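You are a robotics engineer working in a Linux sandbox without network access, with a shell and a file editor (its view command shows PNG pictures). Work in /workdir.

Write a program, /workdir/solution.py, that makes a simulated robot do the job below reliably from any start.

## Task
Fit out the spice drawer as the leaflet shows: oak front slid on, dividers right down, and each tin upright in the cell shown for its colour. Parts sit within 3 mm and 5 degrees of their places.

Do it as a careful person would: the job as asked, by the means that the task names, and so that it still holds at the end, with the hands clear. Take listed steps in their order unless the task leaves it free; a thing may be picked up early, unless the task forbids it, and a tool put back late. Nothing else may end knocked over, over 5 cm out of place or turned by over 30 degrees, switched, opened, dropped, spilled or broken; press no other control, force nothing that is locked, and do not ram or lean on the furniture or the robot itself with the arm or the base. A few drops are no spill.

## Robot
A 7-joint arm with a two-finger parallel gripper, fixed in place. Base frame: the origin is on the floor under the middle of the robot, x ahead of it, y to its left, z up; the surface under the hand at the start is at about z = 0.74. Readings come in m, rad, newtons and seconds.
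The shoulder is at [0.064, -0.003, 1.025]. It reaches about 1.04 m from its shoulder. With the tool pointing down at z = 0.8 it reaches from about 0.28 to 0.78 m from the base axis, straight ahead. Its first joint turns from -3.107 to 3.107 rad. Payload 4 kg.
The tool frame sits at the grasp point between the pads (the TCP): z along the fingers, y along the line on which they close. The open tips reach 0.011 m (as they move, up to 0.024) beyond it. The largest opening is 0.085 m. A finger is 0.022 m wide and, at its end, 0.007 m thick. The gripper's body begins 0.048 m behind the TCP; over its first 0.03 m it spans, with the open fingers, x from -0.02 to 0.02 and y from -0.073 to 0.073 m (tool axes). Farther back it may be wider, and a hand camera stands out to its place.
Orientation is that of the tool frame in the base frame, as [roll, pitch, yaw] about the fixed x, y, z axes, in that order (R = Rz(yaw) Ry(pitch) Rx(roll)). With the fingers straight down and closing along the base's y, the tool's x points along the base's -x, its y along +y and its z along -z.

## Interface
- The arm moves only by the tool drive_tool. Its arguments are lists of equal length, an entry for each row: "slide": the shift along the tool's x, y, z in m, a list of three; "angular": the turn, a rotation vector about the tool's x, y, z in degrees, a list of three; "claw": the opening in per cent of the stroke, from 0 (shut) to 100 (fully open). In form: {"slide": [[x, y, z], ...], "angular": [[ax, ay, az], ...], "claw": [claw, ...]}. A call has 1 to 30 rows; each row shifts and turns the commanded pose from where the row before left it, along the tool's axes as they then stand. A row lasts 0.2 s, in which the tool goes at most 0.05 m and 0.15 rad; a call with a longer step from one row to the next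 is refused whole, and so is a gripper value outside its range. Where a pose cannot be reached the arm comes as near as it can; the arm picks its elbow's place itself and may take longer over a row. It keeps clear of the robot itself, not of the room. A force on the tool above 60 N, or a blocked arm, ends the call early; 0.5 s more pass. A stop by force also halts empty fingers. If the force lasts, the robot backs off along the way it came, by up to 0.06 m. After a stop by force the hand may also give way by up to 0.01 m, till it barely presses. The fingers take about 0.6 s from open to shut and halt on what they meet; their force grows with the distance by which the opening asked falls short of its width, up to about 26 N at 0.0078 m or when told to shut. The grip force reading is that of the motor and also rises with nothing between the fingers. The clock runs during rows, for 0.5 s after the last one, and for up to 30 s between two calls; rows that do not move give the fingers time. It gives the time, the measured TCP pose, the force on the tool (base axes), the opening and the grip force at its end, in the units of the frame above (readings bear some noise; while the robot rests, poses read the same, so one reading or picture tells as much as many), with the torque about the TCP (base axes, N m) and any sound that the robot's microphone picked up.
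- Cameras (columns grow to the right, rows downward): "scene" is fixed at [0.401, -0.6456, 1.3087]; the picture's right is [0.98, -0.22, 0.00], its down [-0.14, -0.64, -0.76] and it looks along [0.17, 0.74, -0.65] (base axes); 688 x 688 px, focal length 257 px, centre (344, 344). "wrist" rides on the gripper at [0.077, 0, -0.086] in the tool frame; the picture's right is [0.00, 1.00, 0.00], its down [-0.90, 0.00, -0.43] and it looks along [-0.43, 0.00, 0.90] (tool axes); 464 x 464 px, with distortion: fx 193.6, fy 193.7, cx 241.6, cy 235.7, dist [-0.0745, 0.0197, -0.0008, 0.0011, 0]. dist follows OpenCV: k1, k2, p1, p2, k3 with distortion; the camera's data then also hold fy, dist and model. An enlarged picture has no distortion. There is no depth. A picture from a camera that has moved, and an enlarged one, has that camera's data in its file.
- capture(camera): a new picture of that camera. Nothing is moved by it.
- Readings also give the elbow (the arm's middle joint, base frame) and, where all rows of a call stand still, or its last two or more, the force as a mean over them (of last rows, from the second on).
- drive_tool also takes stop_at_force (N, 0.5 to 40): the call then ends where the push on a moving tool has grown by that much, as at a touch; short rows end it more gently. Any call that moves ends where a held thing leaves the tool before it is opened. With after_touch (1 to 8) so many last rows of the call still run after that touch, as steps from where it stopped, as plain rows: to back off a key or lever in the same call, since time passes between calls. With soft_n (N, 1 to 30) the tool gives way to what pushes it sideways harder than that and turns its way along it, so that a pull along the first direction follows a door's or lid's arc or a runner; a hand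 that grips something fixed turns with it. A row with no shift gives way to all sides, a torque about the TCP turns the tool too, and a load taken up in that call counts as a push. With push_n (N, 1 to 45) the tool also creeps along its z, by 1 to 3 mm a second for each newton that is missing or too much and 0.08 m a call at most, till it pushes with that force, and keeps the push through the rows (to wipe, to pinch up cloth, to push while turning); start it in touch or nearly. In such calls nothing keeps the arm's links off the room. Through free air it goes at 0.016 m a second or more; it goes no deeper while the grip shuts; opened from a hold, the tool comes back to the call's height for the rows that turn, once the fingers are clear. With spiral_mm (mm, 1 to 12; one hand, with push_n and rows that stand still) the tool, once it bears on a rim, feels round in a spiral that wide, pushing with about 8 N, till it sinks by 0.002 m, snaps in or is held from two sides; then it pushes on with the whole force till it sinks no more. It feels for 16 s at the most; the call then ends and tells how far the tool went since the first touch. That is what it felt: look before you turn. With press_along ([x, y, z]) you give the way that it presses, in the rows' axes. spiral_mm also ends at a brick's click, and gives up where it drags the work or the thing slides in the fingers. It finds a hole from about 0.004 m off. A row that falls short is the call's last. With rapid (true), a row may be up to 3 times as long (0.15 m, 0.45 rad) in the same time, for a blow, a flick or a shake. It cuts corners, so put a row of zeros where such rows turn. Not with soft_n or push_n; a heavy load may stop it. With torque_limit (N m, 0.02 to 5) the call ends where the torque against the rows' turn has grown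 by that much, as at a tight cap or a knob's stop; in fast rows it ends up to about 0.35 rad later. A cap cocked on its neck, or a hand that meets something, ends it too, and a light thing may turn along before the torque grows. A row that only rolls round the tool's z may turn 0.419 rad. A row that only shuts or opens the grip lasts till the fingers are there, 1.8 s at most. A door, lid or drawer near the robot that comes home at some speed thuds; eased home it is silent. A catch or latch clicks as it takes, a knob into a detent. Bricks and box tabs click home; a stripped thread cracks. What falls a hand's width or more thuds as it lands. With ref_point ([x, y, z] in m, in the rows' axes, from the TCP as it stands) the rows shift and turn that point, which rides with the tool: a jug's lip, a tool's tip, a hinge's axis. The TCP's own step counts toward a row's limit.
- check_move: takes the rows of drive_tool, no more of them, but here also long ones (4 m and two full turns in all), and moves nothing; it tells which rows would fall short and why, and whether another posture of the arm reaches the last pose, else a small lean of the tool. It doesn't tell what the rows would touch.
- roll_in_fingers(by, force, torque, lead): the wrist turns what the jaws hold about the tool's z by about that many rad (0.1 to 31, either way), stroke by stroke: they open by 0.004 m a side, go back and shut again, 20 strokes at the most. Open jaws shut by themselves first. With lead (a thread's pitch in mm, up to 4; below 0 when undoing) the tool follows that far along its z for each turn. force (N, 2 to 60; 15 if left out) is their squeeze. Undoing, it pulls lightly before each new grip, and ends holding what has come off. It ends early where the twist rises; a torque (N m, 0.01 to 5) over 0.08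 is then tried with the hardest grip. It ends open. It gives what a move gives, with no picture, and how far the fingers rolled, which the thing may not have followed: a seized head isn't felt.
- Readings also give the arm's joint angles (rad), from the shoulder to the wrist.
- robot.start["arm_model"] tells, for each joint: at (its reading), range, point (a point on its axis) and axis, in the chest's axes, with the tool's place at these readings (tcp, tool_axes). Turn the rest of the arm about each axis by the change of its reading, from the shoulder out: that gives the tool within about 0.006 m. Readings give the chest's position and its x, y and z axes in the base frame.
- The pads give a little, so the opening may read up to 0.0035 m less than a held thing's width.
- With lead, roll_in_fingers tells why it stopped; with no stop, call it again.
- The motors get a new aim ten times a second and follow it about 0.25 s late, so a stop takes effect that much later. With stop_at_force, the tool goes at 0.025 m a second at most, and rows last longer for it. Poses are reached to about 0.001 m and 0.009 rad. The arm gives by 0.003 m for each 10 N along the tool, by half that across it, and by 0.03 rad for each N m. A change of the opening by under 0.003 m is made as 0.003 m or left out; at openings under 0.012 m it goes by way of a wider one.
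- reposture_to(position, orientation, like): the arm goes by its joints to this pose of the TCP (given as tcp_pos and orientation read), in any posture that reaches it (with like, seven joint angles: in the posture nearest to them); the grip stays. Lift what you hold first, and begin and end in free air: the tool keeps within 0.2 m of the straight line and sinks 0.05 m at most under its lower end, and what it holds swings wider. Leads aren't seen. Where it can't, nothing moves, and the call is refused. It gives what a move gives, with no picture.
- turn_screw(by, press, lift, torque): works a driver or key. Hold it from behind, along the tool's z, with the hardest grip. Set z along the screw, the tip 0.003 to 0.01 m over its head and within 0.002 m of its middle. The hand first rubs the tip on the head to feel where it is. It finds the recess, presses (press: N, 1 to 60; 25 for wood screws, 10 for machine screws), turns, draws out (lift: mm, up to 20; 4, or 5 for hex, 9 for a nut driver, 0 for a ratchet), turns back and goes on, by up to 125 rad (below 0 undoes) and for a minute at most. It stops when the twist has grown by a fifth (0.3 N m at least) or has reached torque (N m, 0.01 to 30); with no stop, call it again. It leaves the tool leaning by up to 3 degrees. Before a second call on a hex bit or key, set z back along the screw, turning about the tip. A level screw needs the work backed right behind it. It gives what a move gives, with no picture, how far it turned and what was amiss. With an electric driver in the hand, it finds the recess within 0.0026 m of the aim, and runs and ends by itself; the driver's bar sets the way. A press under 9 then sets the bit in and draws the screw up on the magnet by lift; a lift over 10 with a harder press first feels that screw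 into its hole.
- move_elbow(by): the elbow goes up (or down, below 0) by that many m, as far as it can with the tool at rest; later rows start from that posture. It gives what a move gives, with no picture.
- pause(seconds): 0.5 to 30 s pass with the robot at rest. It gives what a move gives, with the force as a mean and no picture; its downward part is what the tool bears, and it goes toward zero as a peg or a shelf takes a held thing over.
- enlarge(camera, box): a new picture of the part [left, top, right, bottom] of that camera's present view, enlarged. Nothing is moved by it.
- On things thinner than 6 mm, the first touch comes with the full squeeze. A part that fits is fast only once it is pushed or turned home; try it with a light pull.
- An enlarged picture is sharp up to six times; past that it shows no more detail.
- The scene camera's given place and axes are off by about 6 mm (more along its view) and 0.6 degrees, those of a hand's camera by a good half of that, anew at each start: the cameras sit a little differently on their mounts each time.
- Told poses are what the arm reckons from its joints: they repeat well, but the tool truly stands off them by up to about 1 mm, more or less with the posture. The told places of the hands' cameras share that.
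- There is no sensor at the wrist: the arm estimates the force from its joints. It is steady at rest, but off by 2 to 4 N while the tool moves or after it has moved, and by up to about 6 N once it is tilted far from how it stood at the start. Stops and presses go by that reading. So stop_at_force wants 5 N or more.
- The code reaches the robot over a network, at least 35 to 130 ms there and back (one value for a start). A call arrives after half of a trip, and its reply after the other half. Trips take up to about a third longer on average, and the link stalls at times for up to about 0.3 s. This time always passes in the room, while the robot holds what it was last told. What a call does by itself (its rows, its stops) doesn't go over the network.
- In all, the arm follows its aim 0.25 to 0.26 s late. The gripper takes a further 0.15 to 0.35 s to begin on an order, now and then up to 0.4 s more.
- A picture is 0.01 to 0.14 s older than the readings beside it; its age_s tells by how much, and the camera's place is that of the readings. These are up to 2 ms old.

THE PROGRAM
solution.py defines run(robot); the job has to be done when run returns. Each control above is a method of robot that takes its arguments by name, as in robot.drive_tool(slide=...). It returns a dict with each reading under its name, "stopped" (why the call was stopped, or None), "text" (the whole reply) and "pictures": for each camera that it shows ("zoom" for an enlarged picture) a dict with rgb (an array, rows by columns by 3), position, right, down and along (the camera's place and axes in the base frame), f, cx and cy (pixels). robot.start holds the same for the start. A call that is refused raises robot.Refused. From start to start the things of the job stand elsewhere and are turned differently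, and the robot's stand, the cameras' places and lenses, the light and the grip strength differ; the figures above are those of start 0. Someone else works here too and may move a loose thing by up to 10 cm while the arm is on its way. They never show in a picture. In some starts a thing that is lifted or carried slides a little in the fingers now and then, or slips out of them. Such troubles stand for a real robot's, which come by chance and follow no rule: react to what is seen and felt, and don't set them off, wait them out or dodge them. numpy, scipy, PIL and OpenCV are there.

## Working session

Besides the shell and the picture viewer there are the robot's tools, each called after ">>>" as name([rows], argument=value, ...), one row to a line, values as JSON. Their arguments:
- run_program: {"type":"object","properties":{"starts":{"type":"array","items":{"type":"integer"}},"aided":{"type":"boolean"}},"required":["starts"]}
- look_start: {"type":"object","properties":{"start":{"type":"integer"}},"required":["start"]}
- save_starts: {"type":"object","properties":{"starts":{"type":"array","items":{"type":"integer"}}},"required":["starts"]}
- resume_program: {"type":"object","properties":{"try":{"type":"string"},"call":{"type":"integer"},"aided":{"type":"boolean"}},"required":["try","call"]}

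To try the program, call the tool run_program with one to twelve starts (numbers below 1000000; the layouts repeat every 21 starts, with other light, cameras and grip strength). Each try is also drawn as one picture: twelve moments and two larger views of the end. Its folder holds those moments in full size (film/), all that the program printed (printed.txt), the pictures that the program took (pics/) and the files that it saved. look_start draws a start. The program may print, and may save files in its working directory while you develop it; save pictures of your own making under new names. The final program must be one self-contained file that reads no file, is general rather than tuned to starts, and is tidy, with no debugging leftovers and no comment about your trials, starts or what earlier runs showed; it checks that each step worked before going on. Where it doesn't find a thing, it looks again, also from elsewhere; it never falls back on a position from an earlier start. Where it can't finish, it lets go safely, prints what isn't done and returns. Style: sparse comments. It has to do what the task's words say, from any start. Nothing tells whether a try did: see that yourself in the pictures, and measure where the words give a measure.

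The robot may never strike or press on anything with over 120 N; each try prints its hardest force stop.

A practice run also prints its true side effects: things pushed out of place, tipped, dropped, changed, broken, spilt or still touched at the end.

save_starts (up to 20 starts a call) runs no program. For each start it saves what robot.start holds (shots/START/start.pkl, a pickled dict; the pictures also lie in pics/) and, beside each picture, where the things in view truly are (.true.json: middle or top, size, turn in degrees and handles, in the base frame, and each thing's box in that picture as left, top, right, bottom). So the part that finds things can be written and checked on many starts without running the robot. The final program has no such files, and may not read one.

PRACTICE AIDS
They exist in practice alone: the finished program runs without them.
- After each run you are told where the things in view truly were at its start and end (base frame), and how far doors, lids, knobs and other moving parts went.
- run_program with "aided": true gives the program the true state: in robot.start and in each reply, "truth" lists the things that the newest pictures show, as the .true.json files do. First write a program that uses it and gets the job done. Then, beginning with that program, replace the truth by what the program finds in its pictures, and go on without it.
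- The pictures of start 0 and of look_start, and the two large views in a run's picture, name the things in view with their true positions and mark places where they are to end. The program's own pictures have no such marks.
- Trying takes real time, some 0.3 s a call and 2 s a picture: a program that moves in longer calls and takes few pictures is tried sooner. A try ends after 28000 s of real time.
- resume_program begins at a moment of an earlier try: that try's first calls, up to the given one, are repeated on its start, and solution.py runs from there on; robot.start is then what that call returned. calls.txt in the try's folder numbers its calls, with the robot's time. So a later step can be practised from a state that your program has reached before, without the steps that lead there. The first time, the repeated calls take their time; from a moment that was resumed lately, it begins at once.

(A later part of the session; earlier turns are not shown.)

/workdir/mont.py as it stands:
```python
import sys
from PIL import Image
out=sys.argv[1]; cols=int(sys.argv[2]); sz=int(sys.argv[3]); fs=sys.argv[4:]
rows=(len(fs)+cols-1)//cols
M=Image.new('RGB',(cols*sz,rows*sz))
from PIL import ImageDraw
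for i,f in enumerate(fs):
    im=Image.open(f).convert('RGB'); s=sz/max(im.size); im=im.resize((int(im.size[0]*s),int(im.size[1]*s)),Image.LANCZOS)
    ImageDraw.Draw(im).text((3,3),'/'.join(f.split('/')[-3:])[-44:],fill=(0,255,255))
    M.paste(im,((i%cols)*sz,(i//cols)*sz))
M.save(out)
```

>>> run_program(starts=[27,28,29,30,31,32,33,34,35,36,37,38], aided=true)

```text
start 27: the program ran to its end; ended at 52 s after 27 calls; force stops 0; side effects: none; picture: runs/014_start27/film.png
truly, at the start (base frame, m): oak drawer front middle [0.795, -0.246, 0.786], turned -3.0 degrees; long divider middle [0.764, 0.026, 0.767], turned -79.0 degrees; short divider middle [0.704, -0.063, 0.767], turned -79.0 degrees; short divider middle [0.675, 0.086, 0.767], turned -79.0 degrees; short divider middle [0.742, -0.055, 0.767], turned -79.0 degrees; short divider middle [0.712, 0.094, 0.767], turned -79.0 degrees; cinnamon tin middle [0.614, 0.319, 0.782], turned -120.0 degrees; paprika tin middle [0.561, 0.218, 0.782], turned -96.0 degrees; turmeric tin middle [0.421, -0.277, 0.782], turned -130.0 degrees; thyme tin middle [0.722, 0.225, 0.782], turned -70.0 degrees; cloves tin middle [0.422, 0.247, 0.782], turned -65.0 degrees; ginger tin middle [0.615, -0.23, 0.782], turned -133.0 degrees; poppy seeds tin middle [0.713, 0.325, 0.782], turned -132.0 degrees; mace tin middle [0.637, 0.222, 0.782], turned -105.0 degrees; nutmeg tin middle [0.556, -0.365, 0.782], turned -49.0 degrees; juniper tin middle [0.397, -0.164, 0.782], turned 106.0 degrees
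truly, at the end (base frame, m): oak drawer front middle [0.795, -0.246, 0.786], turned -3.0 degrees; long divider middle [0.764, 0.026, 0.767], turned -79.0 degrees; short divider middle [0.704, -0.063, 0.767], turned -79.0 degrees; short divider middle [0.675, 0.086, 0.767], turned -79.0 degrees; short divider middle [0.742, -0.055, 0.767], turned -79.0 degrees; short divider middle [0.712, 0.094, 0.767], turned -79.0 degrees; cinnamon tin middle [0.614, 0.319, 0.782], turned -120.0 degrees; paprika tin middle [0.561, 0.218, 0.782], turned -96.0 degrees; turmeric tin middle [0.421, -0.277, 0.782], turned -130.0 degrees; thyme tin middle [0.722, 0.225, 0.782], turned -70.0 degrees; cloves tin middle [0.422, 0.247, 0.782], turned -65.0 degrees; ginger tin middle [0.615, -0.23, 0.782], turned -133.0 degrees; poppy seeds tin middle [0.713, 0.325, 0.782], turned -132.0 degrees; mace tin middle [0.637, 0.222, 0.782], turned -105.0 degrees; nutmeg tin middle [0.556, -0.365, 0.782], turned -49.0 degrees; juniper tin middle [0.397, -0.164, 0.782], turned 106.0 degrees

start 28: the program ran to its end; ended at 53 s after 27 calls; force stops 0; side effects: none; picture: runs/014_start28/film.png
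truly, at the start (base frame, m): oak drawer front middle [0.698, -0.365, 0.786], turned 12.0 degrees; long divider middle [0.793, -0.048, 0.767], turned -91.0 degrees; short divider middle [0.716, -0.123, 0.767], turned -91.0 degrees; short divider middle [0.719, 0.029, 0.767], turned -91.0 degrees; short divider middle [0.754, -0.123, 0.767], turned -91.0 degrees; short divider middle [0.757, 0.029, 0.767], turned -91.0 degrees; cinnamon tin middle [0.614, 0.285, 0.782], turned -131.0 degrees; paprika tin middle [0.52, 0.169, 0.782], turned -74.0 degrees; turmeric tin middle [0.43, -0.261, 0.782], turned -96.0 degrees; thyme tin middle [0.708, 0.158, 0.782], turned -66.0 degrees; cloves tin middle [0.431, 0.187, 0.782], turned 85.0 degrees; ginger tin middle [0.628, -0.303, 0.782], turned -100.0 degrees; poppy seeds tin middle [0.71, 0.257, 0.782], turned -122.0 degrees; mace tin middle [0.62, 0.165, 0.782], turned -84.0 degrees; nutmeg tin middle [0.484, -0.418, 0.782], turned 26.0 degrees; juniper tin middle [0.506, -0.302, 0.782], turned -27.0 degrees
truly, at the end (base frame, m): oak drawer front middle [0.698, -0.365, 0.786], turned 12.0 degrees; long divider middle [0.793, -0.048, 0.767], turned -91.0 degrees; short divider middle [0.716, -0.123, 0.767], turned -91.0 degrees; short divider middle [0.719, 0.029, 0.767], turned -91.0 degrees; short divider middle [0.754, -0.123, 0.767], turned -91.0 degrees; short divider middle [0.757, 0.029, 0.767], turned -91.0 degrees; cinnamon tin middle [0.614, 0.285, 0.782], turned -131.0 degrees; paprika tin middle [0.52, 0.169, 0.782], turned -74.0 degrees; turmeric tin middle [0.43, -0.261, 0.782], turned -96.0 degrees; thyme tin middle [0.708, 0.158, 0.782], turned -66.0 degrees; cloves tin middle [0.431, 0.187,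 0.782], turned 85.0 degrees; ginger tin middle [0.628, -0.303, 0.782], turned -100.0 degrees; poppy seeds tin middle [0.71, 0.257, 0.782], turned -122.0 degrees; mace tin middle [0.62, 0.165, 0.782], turned -84.0 degrees; nutmeg tin middle [0.484, -0.418, 0.782], turned 26.0 degrees; juniper tin middle [0.506, -0.302, 0.782], turned -27.0 degrees

start 29: the program ran to its end; ended at 53 s after 27 calls; force stops 0; side effects: none; picture: runs/014_start29/film.png
truly, at the start (base frame, m): oak drawer front middle [0.705, -0.363, 0.786], turned -11.0 degrees; long divider middle [0.751, -0.069, 0.767], turned -91.0 degrees; short divider middle [0.674, -0.144, 0.767], turned -91.0 degrees; short divider middle [0.676, 0.008, 0.767], turned -91.0 degrees; short divider middle [0.712, -0.145, 0.767], turned -91.0 degrees; short divider middle [0.714, 0.007, 0.767], turned -91.0 degrees; cinnamon tin middle [0.507, 0.109, 0.782], turned -135.0 degrees; paprika tin middle [0.442, 0.016, 0.782], turned -68.0 degrees; turmeric tin middle [0.433, -0.444, 0.782], turned -73.0 degrees; thyme tin middle [0.743, 0.127, 0.782], turned -99.0 degrees; cloves tin middle [0.486, 0.195, 0.782], turned -24.0 degrees; ginger tin middle [0.615, -0.37, 0.782], turned -104.0 degrees; poppy seeds tin middle [0.705, 0.223, 0.782], turned -118.0 degrees; mace tin middle [0.624, 0.106, 0.782], turned -77.0 degrees; nutmeg tin middle [0.537, -0.418, 0.782], turned -70.0 degrees; juniper tin middle [0.461, -0.316, 0.782], turned -88.0 degrees
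truly, at the end (base frame, m): oak drawer front middle [0.705, -0.363, 0.786], turned -11.0 degrees; long divider middle [0.751, -0.069, 0.767], turned -91.0 degrees; short divider middle [0.674, -0.144, 0.767], turned -91.0 degrees; short divider middle [0.676, 0.008, 0.767], turned -91.0 degrees; short divider middle [0.712, -0.145, 0.767], turned -91.0 degrees; short divider middle [0.714, 0.007, 0.767], turned -91.0 degrees; cinnamon tin middle [0.507, 0.109, 0.782], turned -135.0 degrees; paprika tin middle [0.442, 0.016, 0.782], turned -68.0 degrees; turmeric tin middle [0.433, -0.444, 0.782], turned -73.0 degrees; thyme tin middle [0.743, 0.127, 0.782], turned -99.0 degrees; cloves tin middle [0.486, 0.195, 0.782], turned -24.0 degrees; ginger tin middle [0.615, -0.37, 0.782], turned -104.0 degrees; poppy seeds tin middle [0.705, 0.223, 0.782], turned -118.0 degrees; mace tin middle [0.624, 0.106, 0.782], turned -77.0 degrees; nutmeg tin middle [0.537, -0.418, 0.782], turned -70.0 degrees; juniper tin middle [0.461, -0.316, 0.782], turned -88.0 degrees

start 30: the program ran to its end; ended at 52 s after 27 calls; force stops 0; side effects: none; picture: runs/014_start30/film.png
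truly, at the start (base frame, m): oak drawer front middle [0.729, -0.35, 0.786], turned -20.0 degrees; long divider middle [0.75, -0.034, 0.767], turned -91.0 degrees; short divider middle [0.673, -0.109, 0.767], turned -91.0 degrees; short divider middle [0.676, 0.043, 0.767], turned -91.0 degrees; short divider middle [0.711, -0.11, 0.767], turned -91.0 degrees; short divider middle [0.714, 0.042, 0.767], turned -91.0 degrees; cinnamon tin middle [0.622, 0.288, 0.782], turned -140.0 degrees; paprika tin middle [0.52, 0.169, 0.782], turned -78.0 degrees; turmeric tin middle [0.42, -0.336, 0.782], turned -106.0 degrees; thyme tin middle [0.714, 0.177, 0.782], turned -92.0 degrees; cloves tin middle [0.461, 0.287, 0.782], turned -58.0 degrees; ginger tin middle [0.635, -0.313, 0.782], turned -176.0 degrees; poppy seeds tin middle [0.723, 0.289, 0.782], turned -113.0 degrees; mace tin middle [0.62, 0.181, 0.782], turned -116.0 degrees; nutmeg tin middle [0.604, -0.428, 0.782], turned 25.0 degrees; juniper tin middle [0.547, -0.329, 0.782], turned -53.0 degrees
truly, at the end (base frame, m): oak drawer front middle [0.729, -0.35, 0.786], turned -20.0 degrees; long divider middle [0.75, -0.034, 0.767], turned -91.0 degrees; short divider middle [0.673, -0.109, 0.767], turned -91.0 degrees; short divider middle [0.676, 0.043, 0.767], turned -91.0 degrees; short divider middle [0.711, -0.11, 0.767], turned -91.0 degrees; short divider middle [0.714, 0.042, 0.767], turned -91.0 degrees; cinnamon tin middle [0.622, 0.288, 0.782], turned -140.0 degrees; paprika tin middle [0.52, 0.169, 0.782], turned -78.0 degrees; turmeric tin middle [0.42, -0.336, 0.782], turned -106.0 degrees; thyme tin middle [0.714, 0.177, 0.782], turned -92.0 degrees; cloves tin middle [0.461, 0.287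, 0.782], turned -58.0 degrees; ginger tin middle [0.635, -0.313, 0.782], turned -176.0 degrees; poppy seeds tin middle [0.723, 0.289, 0.782], turned -113.0 degrees; mace tin middle [0.62, 0.181, 0.782], turned -116.0 degrees; nutmeg tin middle [0.604, -0.428, 0.782], turned 25.0 degrees; juniper tin middle [0.547, -0.329, 0.782], turned -53.0 degrees

start 31: the program ran to its end; ended at 51 s after 27 calls; force stops 0; side effects: none; picture: runs/014_start31/film.png
truly, at the start (base frame, m): oak drawer front middle [0.711, -0.399, 0.786], turned -7.0 degrees; long divider middle [0.746, -0.053, 0.767], turned -89.0 degrees; short divider middle [0.67, -0.13, 0.767], turned -89.0 degrees; short divider middle [0.669, 0.022, 0.767], turned -89.0 degrees; short divider middle [0.708, -0.129, 0.767], turned -89.0 degrees; short divider middle [0.707, 0.023, 0.767], turned -89.0 degrees; cinnamon tin middle [0.603, 0.206, 0.782], turned -89.0 degrees; paprika tin middle [0.425, 0.091, 0.782], turned -92.0 degrees; turmeric tin middle [0.513, -0.486, 0.782], turned -43.0 degrees; thyme tin middle [0.688, 0.135, 0.782], turned -73.0 degrees; cloves tin middle [0.431, 0.202, 0.782], turned -33.0 degrees; ginger tin middle [0.624, -0.356, 0.782], turned -40.0 degrees; poppy seeds tin middle [0.794, 0.201, 0.782], turned -141.0 degrees; mace tin middle [0.609, 0.102, 0.782], turned -81.0 degrees; nutmeg tin middle [0.539, -0.39, 0.782], turned -86.0 degrees; juniper tin middle [0.435, -0.365, 0.782], turned -53.0 degrees
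truly, at the end (base frame, m): oak drawer front middle [0.711, -0.399, 0.786], turned -7.0 degrees; long divider middle [0.746, -0.053, 0.767], turned -89.0 degrees; short divider middle [0.67, -0.13, 0.767], turned -89.0 degrees; short divider middle [0.669, 0.022, 0.767], turned -89.0 degrees; short divider middle [0.708, -0.129, 0.767], turned -89.0 degrees; short divider middle [0.707, 0.023, 0.767], turned -89.0 degrees; cinnamon tin middle [0.603, 0.206, 0.782], turned -89.0 degrees; paprika tin middle [0.425, 0.091, 0.782], turned -92.0 degrees; turmeric tin middle [0.513, -0.486, 0.782], turned -43.0 degrees; thyme tin middle [0.688, 0.135, 0.782], turned -73.0 degrees; cloves tin middle [0.431, 0.202, 0.782], turned -33.0 degrees; ginger tin middle [0.624, -0.356, 0.782], turned -40.0 degrees; poppy seeds tin middle [0.794, 0.201, 0.782], turned -141.0 degrees; mace tin middle [0.609, 0.102, 0.782], turned -81.0 degrees; nutmeg tin middle [0.539, -0.39, 0.782], turned -86.0 degrees; juniper tin middle [0.435, -0.365, 0.782], turned -53.0 degrees

start 32: the program ran to its end; ended at 51 s after 27 calls; force stops 0; side effects: none; picture: runs/014_start32/film.png
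truly, at the start (base frame, m): oak drawer front middle [0.736, -0.18, 0.786], turned -29.0 degrees; long divider middle [0.755, 0.119, 0.767], turned -93.0 degrees; short divider middle [0.675, 0.047, 0.767], turned -93.0 degrees; short divider middle [0.683, 0.199, 0.767], turned -93.0 degrees; short divider middle [0.713, 0.045, 0.767], turned -93.0 degrees; short divider middle [0.721, 0.197, 0.767], turned -93.0 degrees; cinnamon tin middle [0.628, 0.447, 0.782], turned -123.0 degrees; paprika tin middle [0.434, 0.32, 0.782], turned -112.0 degrees; turmeric tin middle [0.466, -0.254, 0.782], turned -113.0 degrees; thyme tin middle [0.718, 0.318, 0.782], turned -45.0 degrees; cloves tin middle [0.512, 0.412, 0.782], turned -22.0 degrees; ginger tin middle [0.634, -0.135, 0.782], turned -137.0 degrees; poppy seeds tin middle [0.715, 0.453, 0.782], turned -136.0 degrees; mace tin middle [0.612, 0.287, 0.782], turned -91.0 degrees; nutmeg tin middle [0.588, -0.226, 0.782], turned -47.0 degrees; juniper tin middle [0.435, -0.033, 0.782], turned -20.0 degrees
truly, at the end (base frame, m): oak drawer front middle [0.736, -0.18, 0.786], turned -29.0 degrees; long divider middle [0.755, 0.119, 0.767], turned -93.0 degrees; short divider middle [0.675, 0.047, 0.767], turned -93.0 degrees; short divider middle [0.683, 0.199, 0.767], turned -93.0 degrees; short divider middle [0.713, 0.045, 0.767], turned -93.0 degrees; short divider middle [0.721, 0.197, 0.767], turned -93.0 degrees; cinnamon tin middle [0.628, 0.447, 0.782], turned -123.0 degrees; paprika tin middle [0.434, 0.32, 0.782], turned -112.0 degrees; turmeric tin middle [0.466, -0.254, 0.782], turned -113.0 degrees; thyme tin middle [0.718, 0.318, 0.782], turned -45.0 degrees; cloves tin middle [0.512, 0.412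, 0.782], turned -22.0 degrees; ginger tin middle [0.634, -0.135, 0.782], turned -137.0 degrees; poppy seeds tin middle [0.715, 0.453, 0.782], turned -136.0 degrees; mace tin middle [0.612, 0.287, 0.782], turned -91.0 degrees; nutmeg tin middle [0.588, -0.226, 0.782], turned -47.0 degrees; juniper tin middle [0.435, -0.033, 0.782], turned -20.0 degrees

start 33: the program ran to its end; ended at 52 s after 27 calls; force stops 0; side effects: none; picture: runs/014_start33/film.png
truly, at the start (base frame, m): oak drawer front middle [0.704, -0.427, 0.786], turned -3.0 degrees; long divider middle [0.779, -0.141, 0.767], turned -83.0 degrees; short divider middle [0.713, -0.225, 0.767], turned -83.0 degrees; short divider middle [0.695, -0.074, 0.767], turned -83.0 degrees; short divider middle [0.751, -0.221, 0.767], turned -83.0 degrees; short divider middle [0.732, -0.07, 0.767], turned -83.0 degrees; cinnamon tin middle [0.488, 0.058, 0.782], turned -96.0 degrees; paprika tin middle [0.425, -0.026, 0.782], turned -81.0 degrees; turmeric tin middle [0.517, -0.543, 0.782], turned -107.0 degrees; thyme tin middle [0.686, 0.069, 0.782], turned -65.0 degrees; cloves tin middle [0.599, 0.18, 0.782], turned -89.0 degrees; ginger tin middle [0.641, -0.369, 0.782], turned -170.0 degrees; poppy seeds tin middle [0.753, 0.145, 0.782], turned 99.0 degrees; mace tin middle [0.608, 0.085, 0.782], turned -90.0 degrees; nutmeg tin middle [0.572, -0.451, 0.782], turned -69.0 degrees; juniper tin middle [0.463, -0.417, 0.782], turned -54.0 degrees
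truly, at the end (base frame, m): oak drawer front middle [0.704, -0.427, 0.786], turned -3.0 degrees; long divider middle [0.779, -0.141, 0.767], turned -83.0 degrees; short divider middle [0.713, -0.225, 0.767], turned -83.0 degrees; short divider middle [0.695, -0.074, 0.767], turned -83.0 degrees; short divider middle [0.751, -0.221, 0.767], turned -83.0 degrees; short divider middle [0.732, -0.07, 0.767], turned -83.0 degrees; cinnamon tin middle [0.488, 0.058, 0.782], turned -96.0 degrees; paprika tin middle [0.425, -0.026, 0.782], turned -81.0 degrees; turmeric tin middle [0.517, -0.543, 0.782], turned -107.0 degrees; thyme tin middle [0.686, 0.069, 0.782], turned -65.0 degrees; cloves tin middle [0.599, 0.18, 0.782], turned -89.0 degrees; ginger tin middle [0.641, -0.369, 0.782], turned -170.0 degrees; poppy seeds tin middle [0.753, 0.145, 0.782], turned 99.0 degrees; mace tin middle [0.608, 0.085, 0.782], turned -90.0 degrees; nutmeg tin middle [0.572, -0.451, 0.782], turned -69.0 degrees; juniper tin middle [0.463, -0.417, 0.782], turned -54.0 degrees

start 34: the program ran to its end; ended at 52 s after 27 calls; force stops 0; side effects: none; picture: runs/014_start34/film.png
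truly, at the start (base frame, m): oak drawer front middle [0.755, -0.444, 0.786], turned -16.0 degrees; long divider middle [0.756, -0.095, 0.767], turned -87.0 degrees; short divider middle [0.684, -0.175, 0.767], turned -87.0 degrees; short divider middle [0.676, -0.023, 0.767], turned -87.0 degrees; short divider middle [0.721, -0.173, 0.767], turned -87.0 degrees; short divider middle [0.714, -0.021, 0.767], turned -87.0 degrees; cinnamon tin middle [0.506, 0.075, 0.782], turned -97.0 degrees; paprika tin middle [0.417, 0.066, 0.782], turned -77.0 degrees; turmeric tin middle [0.509, -0.525, 0.782], turned -104.0 degrees; thyme tin middle [0.688, 0.085, 0.782], turned -73.0 degrees; cloves tin middle [0.508, 0.153, 0.782], turned -48.0 degrees; ginger tin middle [0.652, -0.386, 0.782], turned -136.0 degrees; poppy seeds tin middle [0.723, 0.183, 0.782], turned -123.0 degrees; mace tin middle [0.611, 0.075, 0.782], turned -86.0 degrees; nutmeg tin middle [0.646, -0.517, 0.782], turned -106.0 degrees; juniper tin middle [0.426, -0.43, 0.782], turned -20.0 degrees
truly, at the end (base frame, m): oak drawer front middle [0.755, -0.444, 0.786], turned -16.0 degrees; long divider middle [0.756, -0.095, 0.767], turned -87.0 degrees; short divider middle [0.684, -0.175, 0.767], turned -87.0 degrees; short divider middle [0.676, -0.023, 0.767], turned -87.0 degrees; short divider middle [0.721, -0.173, 0.767], turned -87.0 degrees; short divider middle [0.714, -0.021, 0.767], turned -87.0 degrees; cinnamon tin middle [0.506, 0.075, 0.782], turned -97.0 degrees; paprika tin middle [0.417, 0.066, 0.782], turned -77.0 degrees; turmeric tin middle [0.509, -0.525, 0.782], turned -104.0 degrees; thyme tin middle [0.688, 0.085, 0.782], turned -73.0 degrees; cloves tin middle [0.508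, 0.153, 0.782], turned -48.0 degrees; ginger tin middle [0.652, -0.386, 0.782], turned -136.0 degrees; poppy seeds tin middle [0.723, 0.183, 0.782], turned -123.0 degrees; mace tin middle [0.611, 0.075, 0.782], turned -86.0 degrees; nutmeg tin middle [0.646, -0.517, 0.782], turned -106.0 degrees; juniper tin middle [0.426, -0.43, 0.782], turned -20.0 degrees

start 35: the program ran to its end; ended at 50 s after 27 calls; force stops 0; side effects: none; picture: runs/014_start35/film.png
truly, at the start (base frame, m): oak drawer front middle [0.757, -0.281, 0.786], turned -3.0 degrees; long divider middle [0.768, -0.033, 0.767], turned -85.0 degrees; short divider middle [0.699, -0.115, 0.767], turned -85.0 degrees; short divider middle [0.686, 0.036, 0.767], turned -85.0 degrees; short divider middle [0.737, -0.112, 0.767], turned -85.0 degrees; short divider middle [0.724, 0.039, 0.767], turned -85.0 degrees; cinnamon tin middle [0.541, 0.189, 0.782], turned -108.0 degrees; paprika tin middle [0.394, 0.081, 0.782], turned -70.0 degrees; turmeric tin middle [0.527, -0.413, 0.782], turned -56.0 degrees; thyme tin middle [0.748, 0.188, 0.782], turned -64.0 degrees; cloves tin middle [0.562, 0.294, 0.782], turned -93.0 degrees; ginger tin middle [0.694, -0.265, 0.782], turned -100.0 degrees; poppy seeds tin middle [0.719, 0.304, 0.782], turned -86.0 degrees; mace tin middle [0.657, 0.177, 0.782], turned -110.0 degrees; nutmeg tin middle [0.695, -0.343, 0.782], turned -94.0 degrees; juniper tin middle [0.59, -0.287, 0.782], turned -81.0 degrees
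truly, at the end (base frame, m): oak drawer front middle [0.757, -0.281, 0.786], turned -3.0 degrees; long divider middle [0.768, -0.033, 0.767], turned -85.0 degrees; short divider middle [0.699, -0.115, 0.767], turned -85.0 degrees; short divider middle [0.686, 0.036, 0.767], turned -85.0 degrees; short divider middle [0.737, -0.112, 0.767], turned -85.0 degrees; short divider middle [0.724, 0.039, 0.767], turned -85.0 degrees; cinnamon tin middle [0.541, 0.189, 0.782], turned -108.0 degrees; paprika tin middle [0.394, 0.081, 0.782], turned -70.0 degrees; turmeric tin middle [0.527, -0.413, 0.782], turned -56.0 degrees; thyme tin middle [0.748, 0.188, 0.782], turned -64.0 degrees; cloves tin middle [0.562, 0.294, 0.782], turned -93.0 degrees; ginger tin middle [0.694, -0.265, 0.782], turned -100.0 degrees; poppy seeds tin middle [0.719, 0.304, 0.782], turned -86.0 degrees; mace tin middle [0.657, 0.177, 0.782], turned -110.0 degrees; nutmeg tin middle [0.695, -0.343, 0.782], turned -94.0 degrees; juniper tin middle [0.59, -0.287, 0.782], turned -81.0 degrees

start 36: the program ran to its end; ended at 53 s after 27 calls; force stops 0; side effects: none; picture: runs/014_start36/film.png
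truly, at the start (base frame, m): oak drawer front middle [0.747, -0.422, 0.786], turned -8.0 degrees; long divider middle [0.754, -0.177, 0.767], turned -84.0 degrees; short divider middle [0.687, -0.26, 0.767], turned -84.0 degrees; short divider middle [0.671, -0.109, 0.767], turned -84.0 degrees; short divider middle [0.724, -0.256, 0.767], turned -84.0 degrees; short divider middle [0.708, -0.105, 0.767], turned -84.0 degrees; cinnamon tin middle [0.626, 0.149, 0.782], turned -103.0 degrees; paprika tin middle [0.436, 0.009, 0.782], turned -111.0 degrees; turmeric tin middle [0.505, -0.549, 0.782], turned -101.0 degrees; thyme tin middle [0.72, 0.02, 0.782], turned -81.0 degrees; cloves tin middle [0.546, 0.017, 0.782], turned -56.0 degrees; ginger tin middle [0.619, -0.459, 0.782], turned -145.0 degrees; poppy seeds tin middle [0.719, 0.113, 0.782], turned -132.0 degrees; mace tin middle [0.643, 0.029, 0.782], turned -70.0 degrees; nutmeg tin middle [0.66, -0.555, 0.782], turned -81.0 degrees; juniper tin middle [0.452, -0.472, 0.782], turned -82.0 degrees
truly, at the end (base frame, m): oak drawer front middle [0.747, -0.422, 0.786], turned -8.0 degrees; long divider middle [0.754, -0.177, 0.767], turned -84.0 degrees; short divider middle [0.687, -0.26, 0.767], turned -84.0 degrees; short divider middle [0.671, -0.109, 0.767], turned -84.0 degrees; short divider middle [0.724, -0.256, 0.767], turned -84.0 degrees; short divider middle [0.708, -0.105, 0.767], turned -84.0 degrees; cinnamon tin middle [0.626, 0.149, 0.782], turned -103.0 degrees; paprika tin middle [0.436, 0.009, 0.782], turned -111.0 degrees; turmeric tin middle [0.505, -0.549, 0.782], turned -101.0 degrees; thyme tin middle [0.72, 0.02, 0.782], turned -81.0 degrees; cloves tin middle [0.546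, 0.017, 0.782], turned -56.0 degrees; ginger tin middle [0.619, -0.459, 0.782], turned -145.0 degrees; poppy seeds tin middle [0.719, 0.113, 0.782], turned -132.0 degrees; mace tin middle [0.643, 0.029, 0.782], turned -70.0 degrees; nutmeg tin middle [0.66, -0.555, 0.782], turned -81.0 degrees; juniper tin middle [0.452, -0.472, 0.782], turned -82.0 degrees

start 37: the program ran to its end; ended at 53 s after 27 calls; force stops 0; side effects: none; picture: runs/014_start37/film.png
truly, at the start (base frame, m): oak drawer front middle [0.738, -0.427, 0.786], turned 29.0 degrees; long divider middle [0.769, -0.154, 0.767], turned -83.0 degrees; short divider middle [0.703, -0.239, 0.767], turned -83.0 degrees; short divider middle [0.684, -0.089, 0.767], turned -83.0 degrees; short divider middle [0.741, -0.235, 0.767], turned -83.0 degrees; short divider middle [0.722, -0.084, 0.767], turned -83.0 degrees; cinnamon tin middle [0.614, 0.117, 0.782], turned -103.0 degrees; paprika tin middle [0.469, 0.026, 0.782], turned -105.0 degrees; turmeric tin middle [0.466, -0.557, 0.782], turned -118.0 degrees; thyme tin middle [0.686, 0.025, 0.782], turned -82.0 degrees; cloves tin middle [0.472, 0.103, 0.782], turned -63.0 degrees; ginger tin middle [0.637, -0.445, 0.782], turned -127.0 degrees; poppy seeds tin middle [0.714, 0.111, 0.782], turned -103.0 degrees; mace tin middle [0.611, -0.009, 0.782], turned -88.0 degrees; nutmeg tin middle [0.546, -0.577, 0.782], turned 175.0 degrees; juniper tin middle [0.514, -0.436, 0.782], turned -17.0 degrees
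truly, at the end (base frame, m): oak drawer front middle [0.738, -0.427, 0.786], turned 29.0 degrees; long divider middle [0.769, -0.154, 0.767], turned -83.0 degrees; short divider middle [0.703, -0.239, 0.767], turned -83.0 degrees; short divider middle [0.684, -0.089, 0.767], turned -83.0 degrees; short divider middle [0.741, -0.235, 0.767], turned -83.0 degrees; short divider middle [0.722, -0.084, 0.767], turned -83.0 degrees; cinnamon tin middle [0.614, 0.117, 0.782], turned -103.0 degrees; paprika tin middle [0.469, 0.026, 0.782], turned -105.0 degrees; turmeric tin middle [0.466, -0.557, 0.782], turned -118.0 degrees; thyme tin middle [0.686, 0.025, 0.782], turned -82.0 degrees; cloves tin middle [0.472, 0.103, 0.782], turned -63.0 degrees; ginger tin middle [0.637, -0.445, 0.782], turned -127.0 degrees; poppy seeds tin middle [0.714, 0.111, 0.782], turned -103.0 degrees; mace tin middle [0.611, -0.009, 0.782], turned -88.0 degrees; nutmeg tin middle [0.546, -0.577, 0.782], turned 175.0 degrees; juniper tin middle [0.514, -0.436, 0.782], turned -17.0 degrees

start 38: the program ran to its end; ended at 50 s after 27 calls; force stops 0; side effects: none; picture: runs/014_start38/film.png
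truly, at the start (base frame, m): oak drawer front middle [0.788, -0.27, 0.786], turned 13.0 degrees; long divider middle [0.748, 0.018, 0.767], turned -87.0 degrees; short divider middle [0.676, -0.061, 0.767], turned -87.0 degrees; short divider middle [0.668, 0.091, 0.767], turned -87.0 degrees; short divider middle [0.713, -0.059, 0.767], turned -87.0 degrees; short divider middle [0.706, 0.092, 0.767], turned -87.0 degrees; cinnamon tin middle [0.611, 0.341, 0.782], turned -94.0 degrees; paprika tin middle [0.432, 0.162, 0.782], turned -107.0 degrees; turmeric tin middle [0.524, -0.385, 0.782], turned -91.0 degrees; thyme tin middle [0.674, 0.239, 0.782], turned -85.0 degrees; cloves tin middle [0.447, 0.283, 0.782], turned -65.0 degrees; ginger tin middle [0.695, -0.244, 0.782], turned -114.0 degrees; poppy seeds tin middle [0.717, 0.319, 0.782], turned -141.0 degrees; mace tin middle [0.608, 0.235, 0.782], turned -90.0 degrees; nutmeg tin middle [0.679, -0.328, 0.782], turned -102.0 degrees; juniper tin middle [0.606, -0.249, 0.782], turned -44.0 degrees
truly, at the end (base frame, m): oak drawer front middle [0.788, -0.27, 0.786], turned 13.0 degrees; long divider middle [0.748, 0.018, 0.767], turned -87.0 degrees; short divider middle [0.676, -0.061, 0.767], turned -87.0 degrees; short divider middle [0.668, 0.091, 0.767], turned -87.0 degrees; short divider middle [0.713, -0.059, 0.767], turned -87.0 degrees; short divider middle [0.706, 0.092, 0.767], turned -87.0 degrees; cinnamon tin middle [0.611, 0.341, 0.782], turned -94.0 degrees; paprika tin middle [0.432, 0.162, 0.782], turned -107.0 degrees; turmeric tin middle [0.524, -0.385, 0.782], turned -91.0 degrees; thyme tin middle [0.674, 0.239, 0.782], turned -85.0 degrees; cloves tin middle [0.447, 0.283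, 0.782], turned -65.0 degrees; ginger tin middle [0.695, -0.244, 0.782], turned -114.0 degrees; poppy seeds tin middle [0.717, 0.319, 0.782], turned -141.0 degrees; mace tin middle [0.608, 0.235, 0.782], turned -90.0 degrees; nutmeg tin middle [0.679, -0.328, 0.782], turned -102.0 degrees; juniper tin middle [0.606, -0.249, 0.782], turned -44.0 degrees
```

```bash
cd /workdir && python3 mont.py m.png 4 400 $(for s in 27 28 29 30 31 32 33 34 35 36 37 38; do ls runs/014_start$s/pics/*zoom.png | tail -1; done)
```

```text
(no output)
```

View /workdir/m.png

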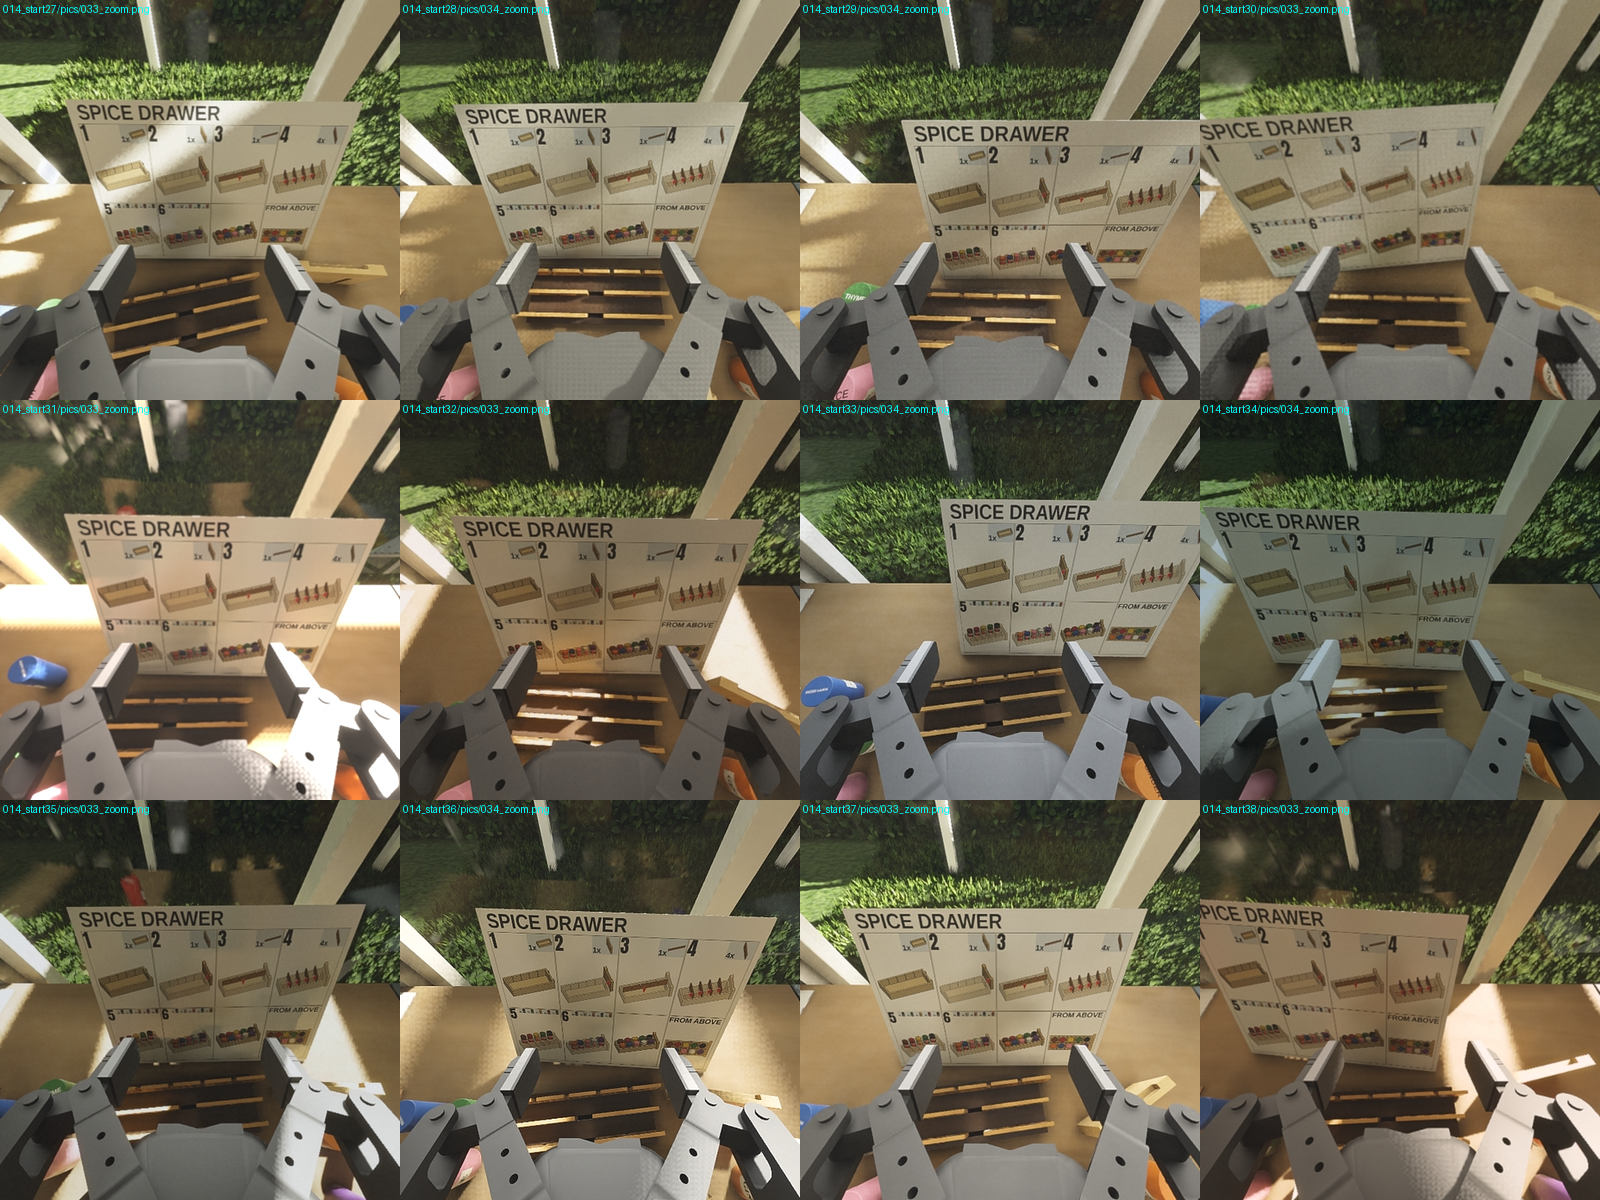

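```bash
cd /workdir && python3 - <<'EOF'
import cv2,numpy as np,glob
ims=[]
for s in range(27,39):
    im=cv2.imread(f'runs/014_start{s}/leaf.png'); h=cv2.cvtColor(im,cv2.COLOR_BGR2HSV).astype(int)
    def m(lo,hi): return cv2.boxFilter(((h[...,0]>=lo)&(h[...,0]<=hi)&(h[...,1]>50)).astype(np.float32),-1,(45,35))
    sc=np.minimum(np.minimum(m(100,125),m(45,85)),np.minimum(m(128,155),m(0,12))); sc[:150]=0
    y,x=np.unravel_index(sc.argmax(),sc.shape)
    c=cv2.getRectSubPix(im,(130,110),(float(x),float(y))); c=cv2.resize(c,None,fx=2.2,fy=2.2,interpolation=cv2.INTER_CUBIC)
    ims.append(np.clip(c*(215/np.percentile(c,70)),0,255).astype(np.uint8))
cv2.imwrite('m.png',np.vstack([np.hstack(ims[i:i+4]) for i in (0,4,8)]))
EOF
```

```text
(no output)
```

View /workdir/m.png

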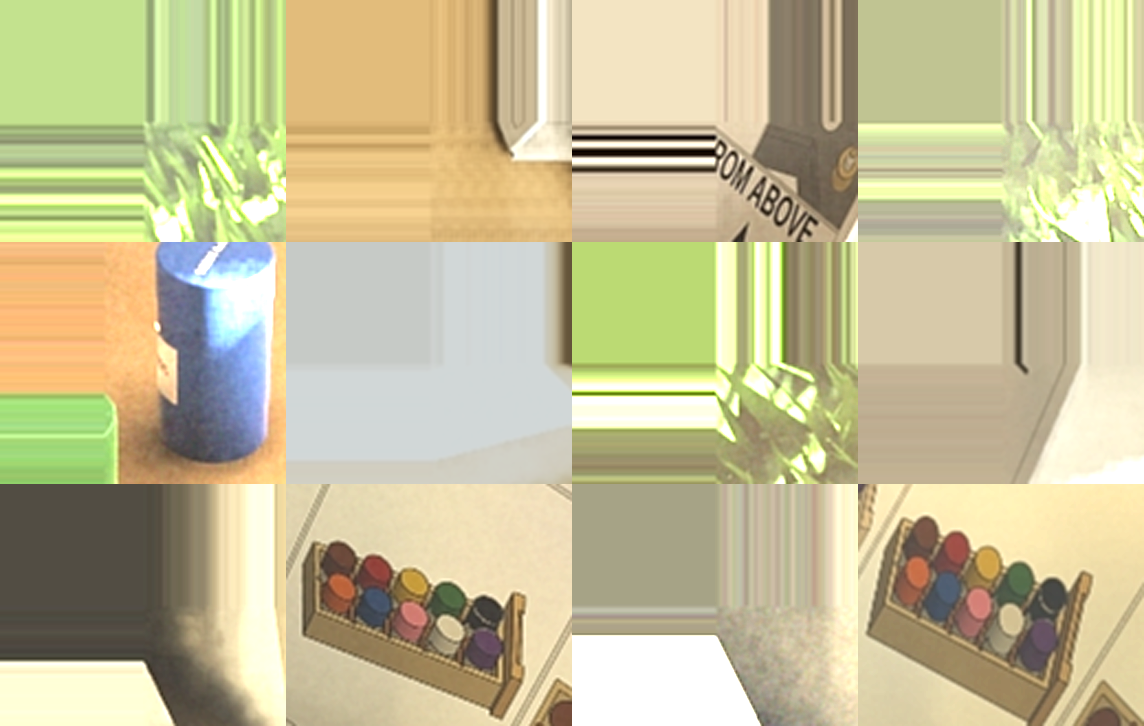

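```bash
cd /workdir && ls -la . src dev runs && cat build.sh ex.sh && wc -l src/*.py
```

```text
.:
total 6720
drwxr-xr-x  9 agent agent    4096 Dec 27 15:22 .
drwxr-xr-x 22 root  root     4096 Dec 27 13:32 ..
drwxr-xr-x  2 agent agent    4096 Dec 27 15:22 __pycache__
-rwxr-xr-x  1 agent agent     243 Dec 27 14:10 build.sh
-rw-r--r--  1 agent agent     184 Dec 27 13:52 cal3.npy
drwxr-xr-x  2 agent agent    4096 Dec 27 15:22 dev
-rwxr-xr-x  1 agent agent     196 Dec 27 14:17 ex.sh
-rw-r--r--  1 agent agent     621 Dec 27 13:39 lay.py
-rw-r--r--  1 agent agent   24149 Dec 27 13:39 lay.txt
-rw-r--r--  1 agent agent  693007 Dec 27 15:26 m.png
-rw-r--r--  1 agent agent 1073832 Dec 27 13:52 m2.png
-rw-r--r--  1 agent agent 4926514 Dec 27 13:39 m_scene.png
-rw-r--r--  1 agent agent    4858 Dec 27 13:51 meas.py
-rw-r--r--  1 agent agent    2604 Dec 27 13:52 meas2.py
-rw-r--r--  1 agent agent     490 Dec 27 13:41 mont.py
-rw-r--r--  1 agent agent    2133 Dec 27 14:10 off.py
-rw-r--r--  1 agent agent     470 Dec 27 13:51 par3.pkl
-rw-r--r--  1 agent agent     480 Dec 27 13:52 par3b.pkl
drwxr-xr-x  2 agent agent    4096 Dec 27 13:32 pics
drwxr-xr-x 48 agent agent    4096 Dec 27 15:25 runs
drwxr-xr-x 22 agent agent    4096 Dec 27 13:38 shots
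-rw-r--r--  1 agent agent   43858 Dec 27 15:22 solution.py
drwxr-xr-x  2 agent agent    4096 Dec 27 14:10 src
drwxr-xr-x  3 agent agent    4096 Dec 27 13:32 start0
-rw-r--r--  1 agent agent    4291 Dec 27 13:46 t.py
-rw-r--r--  1 agent agent    2210 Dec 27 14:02 t1.py
-rw-r--r--  1 agent agent     902 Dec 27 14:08 t2.py
-rw-r--r--  1 agent agent    1201 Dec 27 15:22 t3.py
-rw-r--r--  1 agent agent     623 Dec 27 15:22 tr.py
-rw-r--r--  1 agent agent    1176 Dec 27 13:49 vt.py

dev:
total 32
drwxr-xr-x 2 agent agent 4096 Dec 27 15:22 .
drwxr-xr-x 9 agent agent 4096 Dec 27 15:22 ..
-rw-r--r-- 1 agent agent 2331 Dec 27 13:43 base0.py
-rw-r--r-- 1 agent agent 1216 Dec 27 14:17 e1.py
-rw-r--r-- 1 agent agent 1830 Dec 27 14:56 e2.py
-rw-r--r-- 1 agent agent  653 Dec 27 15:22 e3.py
-rw-r--r-- 1 agent agent  581 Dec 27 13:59 gather.py
-rw-r--r-- 1 agent agent 2274 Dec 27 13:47 kin0.py

runs:
total 192
drwxr-xr-x 48 agent agent 4096 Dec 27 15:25 .
drwxr-xr-x  9 agent agent 4096 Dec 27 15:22 ..
drwxr-xr-x  3 agent agent 4096 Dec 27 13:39 002_start1
drwxr-xr-x  4 agent agent 4096 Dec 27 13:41 003_start0
drwxr-xr-x  4 agent agent 4096 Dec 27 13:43 004_start0
drwxr-xr-x  4 agent agent 4096 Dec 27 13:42 004_start1
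drwxr-xr-x  4 agent agent 4096 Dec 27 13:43 004_start2
drwxr-xr-x  4 agent agent 4096 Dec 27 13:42 004_start21
drwxr-xr-x  4 agent agent 4096 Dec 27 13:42 004_start3
drwxr-xr-x  4 agent agent 4096 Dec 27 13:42 004_start4
drwxr-xr-x  4 agent agent 4096 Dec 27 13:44 005_start3
drwxr-xr-x  4 agent agent 4096 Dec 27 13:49 006_start3
drwxr-xr-x  4 agent agent 4096 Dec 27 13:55 007_start3
drwxr-xr-x  4 agent agent 4096 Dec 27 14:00 008_start0
drwxr-xr-x  4 agent agent 4096 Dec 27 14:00 008_start1
drwxr-xr-x  4 agent agent 4096 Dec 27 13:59 008_start10
drwxr-xr-x  4 agent agent 4096 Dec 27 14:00 008_start13
drwxr-xr-x  4 agent agent 4096 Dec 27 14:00 008_start16
drwxr-xr-x  4 agent agent 4096 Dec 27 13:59 008_start2
drwxr-xr-x  4 agent agent 4096 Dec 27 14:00 008_start5
drwxr-xr-x  4 agent agent 4096 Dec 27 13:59 008_start6
drwxr-xr-x  4 agent agent 4096 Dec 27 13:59 008_start8
drwxr-xr-x  4 agent agent 4096 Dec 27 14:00 008_start9
drwxr-xr-x  4 agent agent 4096 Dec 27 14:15 009_start3
drwxr-xr-x  4 agent agent 4096 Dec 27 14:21 010_start3
drwxr-xr-x  4 agent agent 4096 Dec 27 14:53 011_start0
drwxr-xr-x  4 agent agent 4096 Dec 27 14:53 011_start2
drwxr-xr-x  4 agent agent 4096 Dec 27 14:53 011_start3
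drwxr-xr-x  4 agent agent 4096 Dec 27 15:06 012_start0
drwxr-xr-x  4 agent agent 4096 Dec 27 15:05 012_start3
drwxr-xr-x  4 agent agent 4096 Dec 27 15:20 013_start0
drwxr-xr-x  4 agent agent 4096 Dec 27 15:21 013_start1
drwxr-xr-x  4 agent agent 4096 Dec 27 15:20 013_start2
drwxr-xr-x  4 agent agent 4096 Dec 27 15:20 013_start3
drwxr-xr-x  4 agent agent 4096 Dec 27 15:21 013_start4
drwxr-xr-x  4 agent agent 4096 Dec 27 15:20 013_start5
drwxr-xr-x  4 agent agent 4096 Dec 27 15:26 014_start27
drwxr-xr-x  4 agent agent 4096 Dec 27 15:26 014_start28
drwxr-xr-x  4 agent agent 4096 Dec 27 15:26 014_start29
drwxr-xr-x  4 agent agent 4096 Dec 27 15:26 014_start30
drwxr-xr-x  4 agent agent 4096 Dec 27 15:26 014_start31
drwxr-xr-x  4 agent agent 4096 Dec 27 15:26 014_start32
drwxr-xr-x  4 agent agent 4096 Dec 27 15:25 014_start33
drwxr-xr-x  4 agent agent 4096 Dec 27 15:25 014_start34
drwxr-xr-x  4 agent agent 4096 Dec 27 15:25 014_start35
drwxr-xr-x  4 agent agent 4096 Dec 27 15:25 014_start36
drwxr-xr-x  4 agent agent 4096 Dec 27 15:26 014_start37
drwxr-xr-x  4 agent agent 4096 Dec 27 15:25 014_start38

src:
total 60
drwxr-xr-x 2 agent agent  4096 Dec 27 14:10 .
drwxr-xr-x 9 agent agent  4096 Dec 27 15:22 ..
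-rw-r--r-- 1 agent agent  2938 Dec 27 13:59 a_geom.py
-rw-r--r-- 1 agent agent  5525 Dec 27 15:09 b_arm.py
-rw-r--r-- 1 agent agent  3049 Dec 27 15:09 c_cam.py
-rw-r--r-- 1 agent agent 13899 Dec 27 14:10 d_fit.py
-rw-r--r-- 1 agent agent  1488 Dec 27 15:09 dev.py
-rw-r--r-- 1 agent agent 16306 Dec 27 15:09 f_job.py
#!/bin/bash
# build.sh [final]
cd /workdir
if [ "$1" = final ]; then cat src/[a-y]_*.py | grep -v '# DEV$' > solution.py
else cat src/a_geom.py src/dev.py src/[b-y]_*.py > solution.py; fi
python3 -m py_compile solution.py && wc -l solution.py
#!/bin/bash
# ex.sh file : dev build plus an experiment's run()
cd /workdir; cat src/a_geom.py src/dev.py src/[b-y]_*.py "$1" > solution.py; python3 -m py_compile solution.py && wc -l solution.py
   92 src/a_geom.py
  106 src/b_arm.py
   69 src/c_cam.py
  265 src/d_fit.py
   22 src/dev.py
  315 src/f_job.py
  869 total
```

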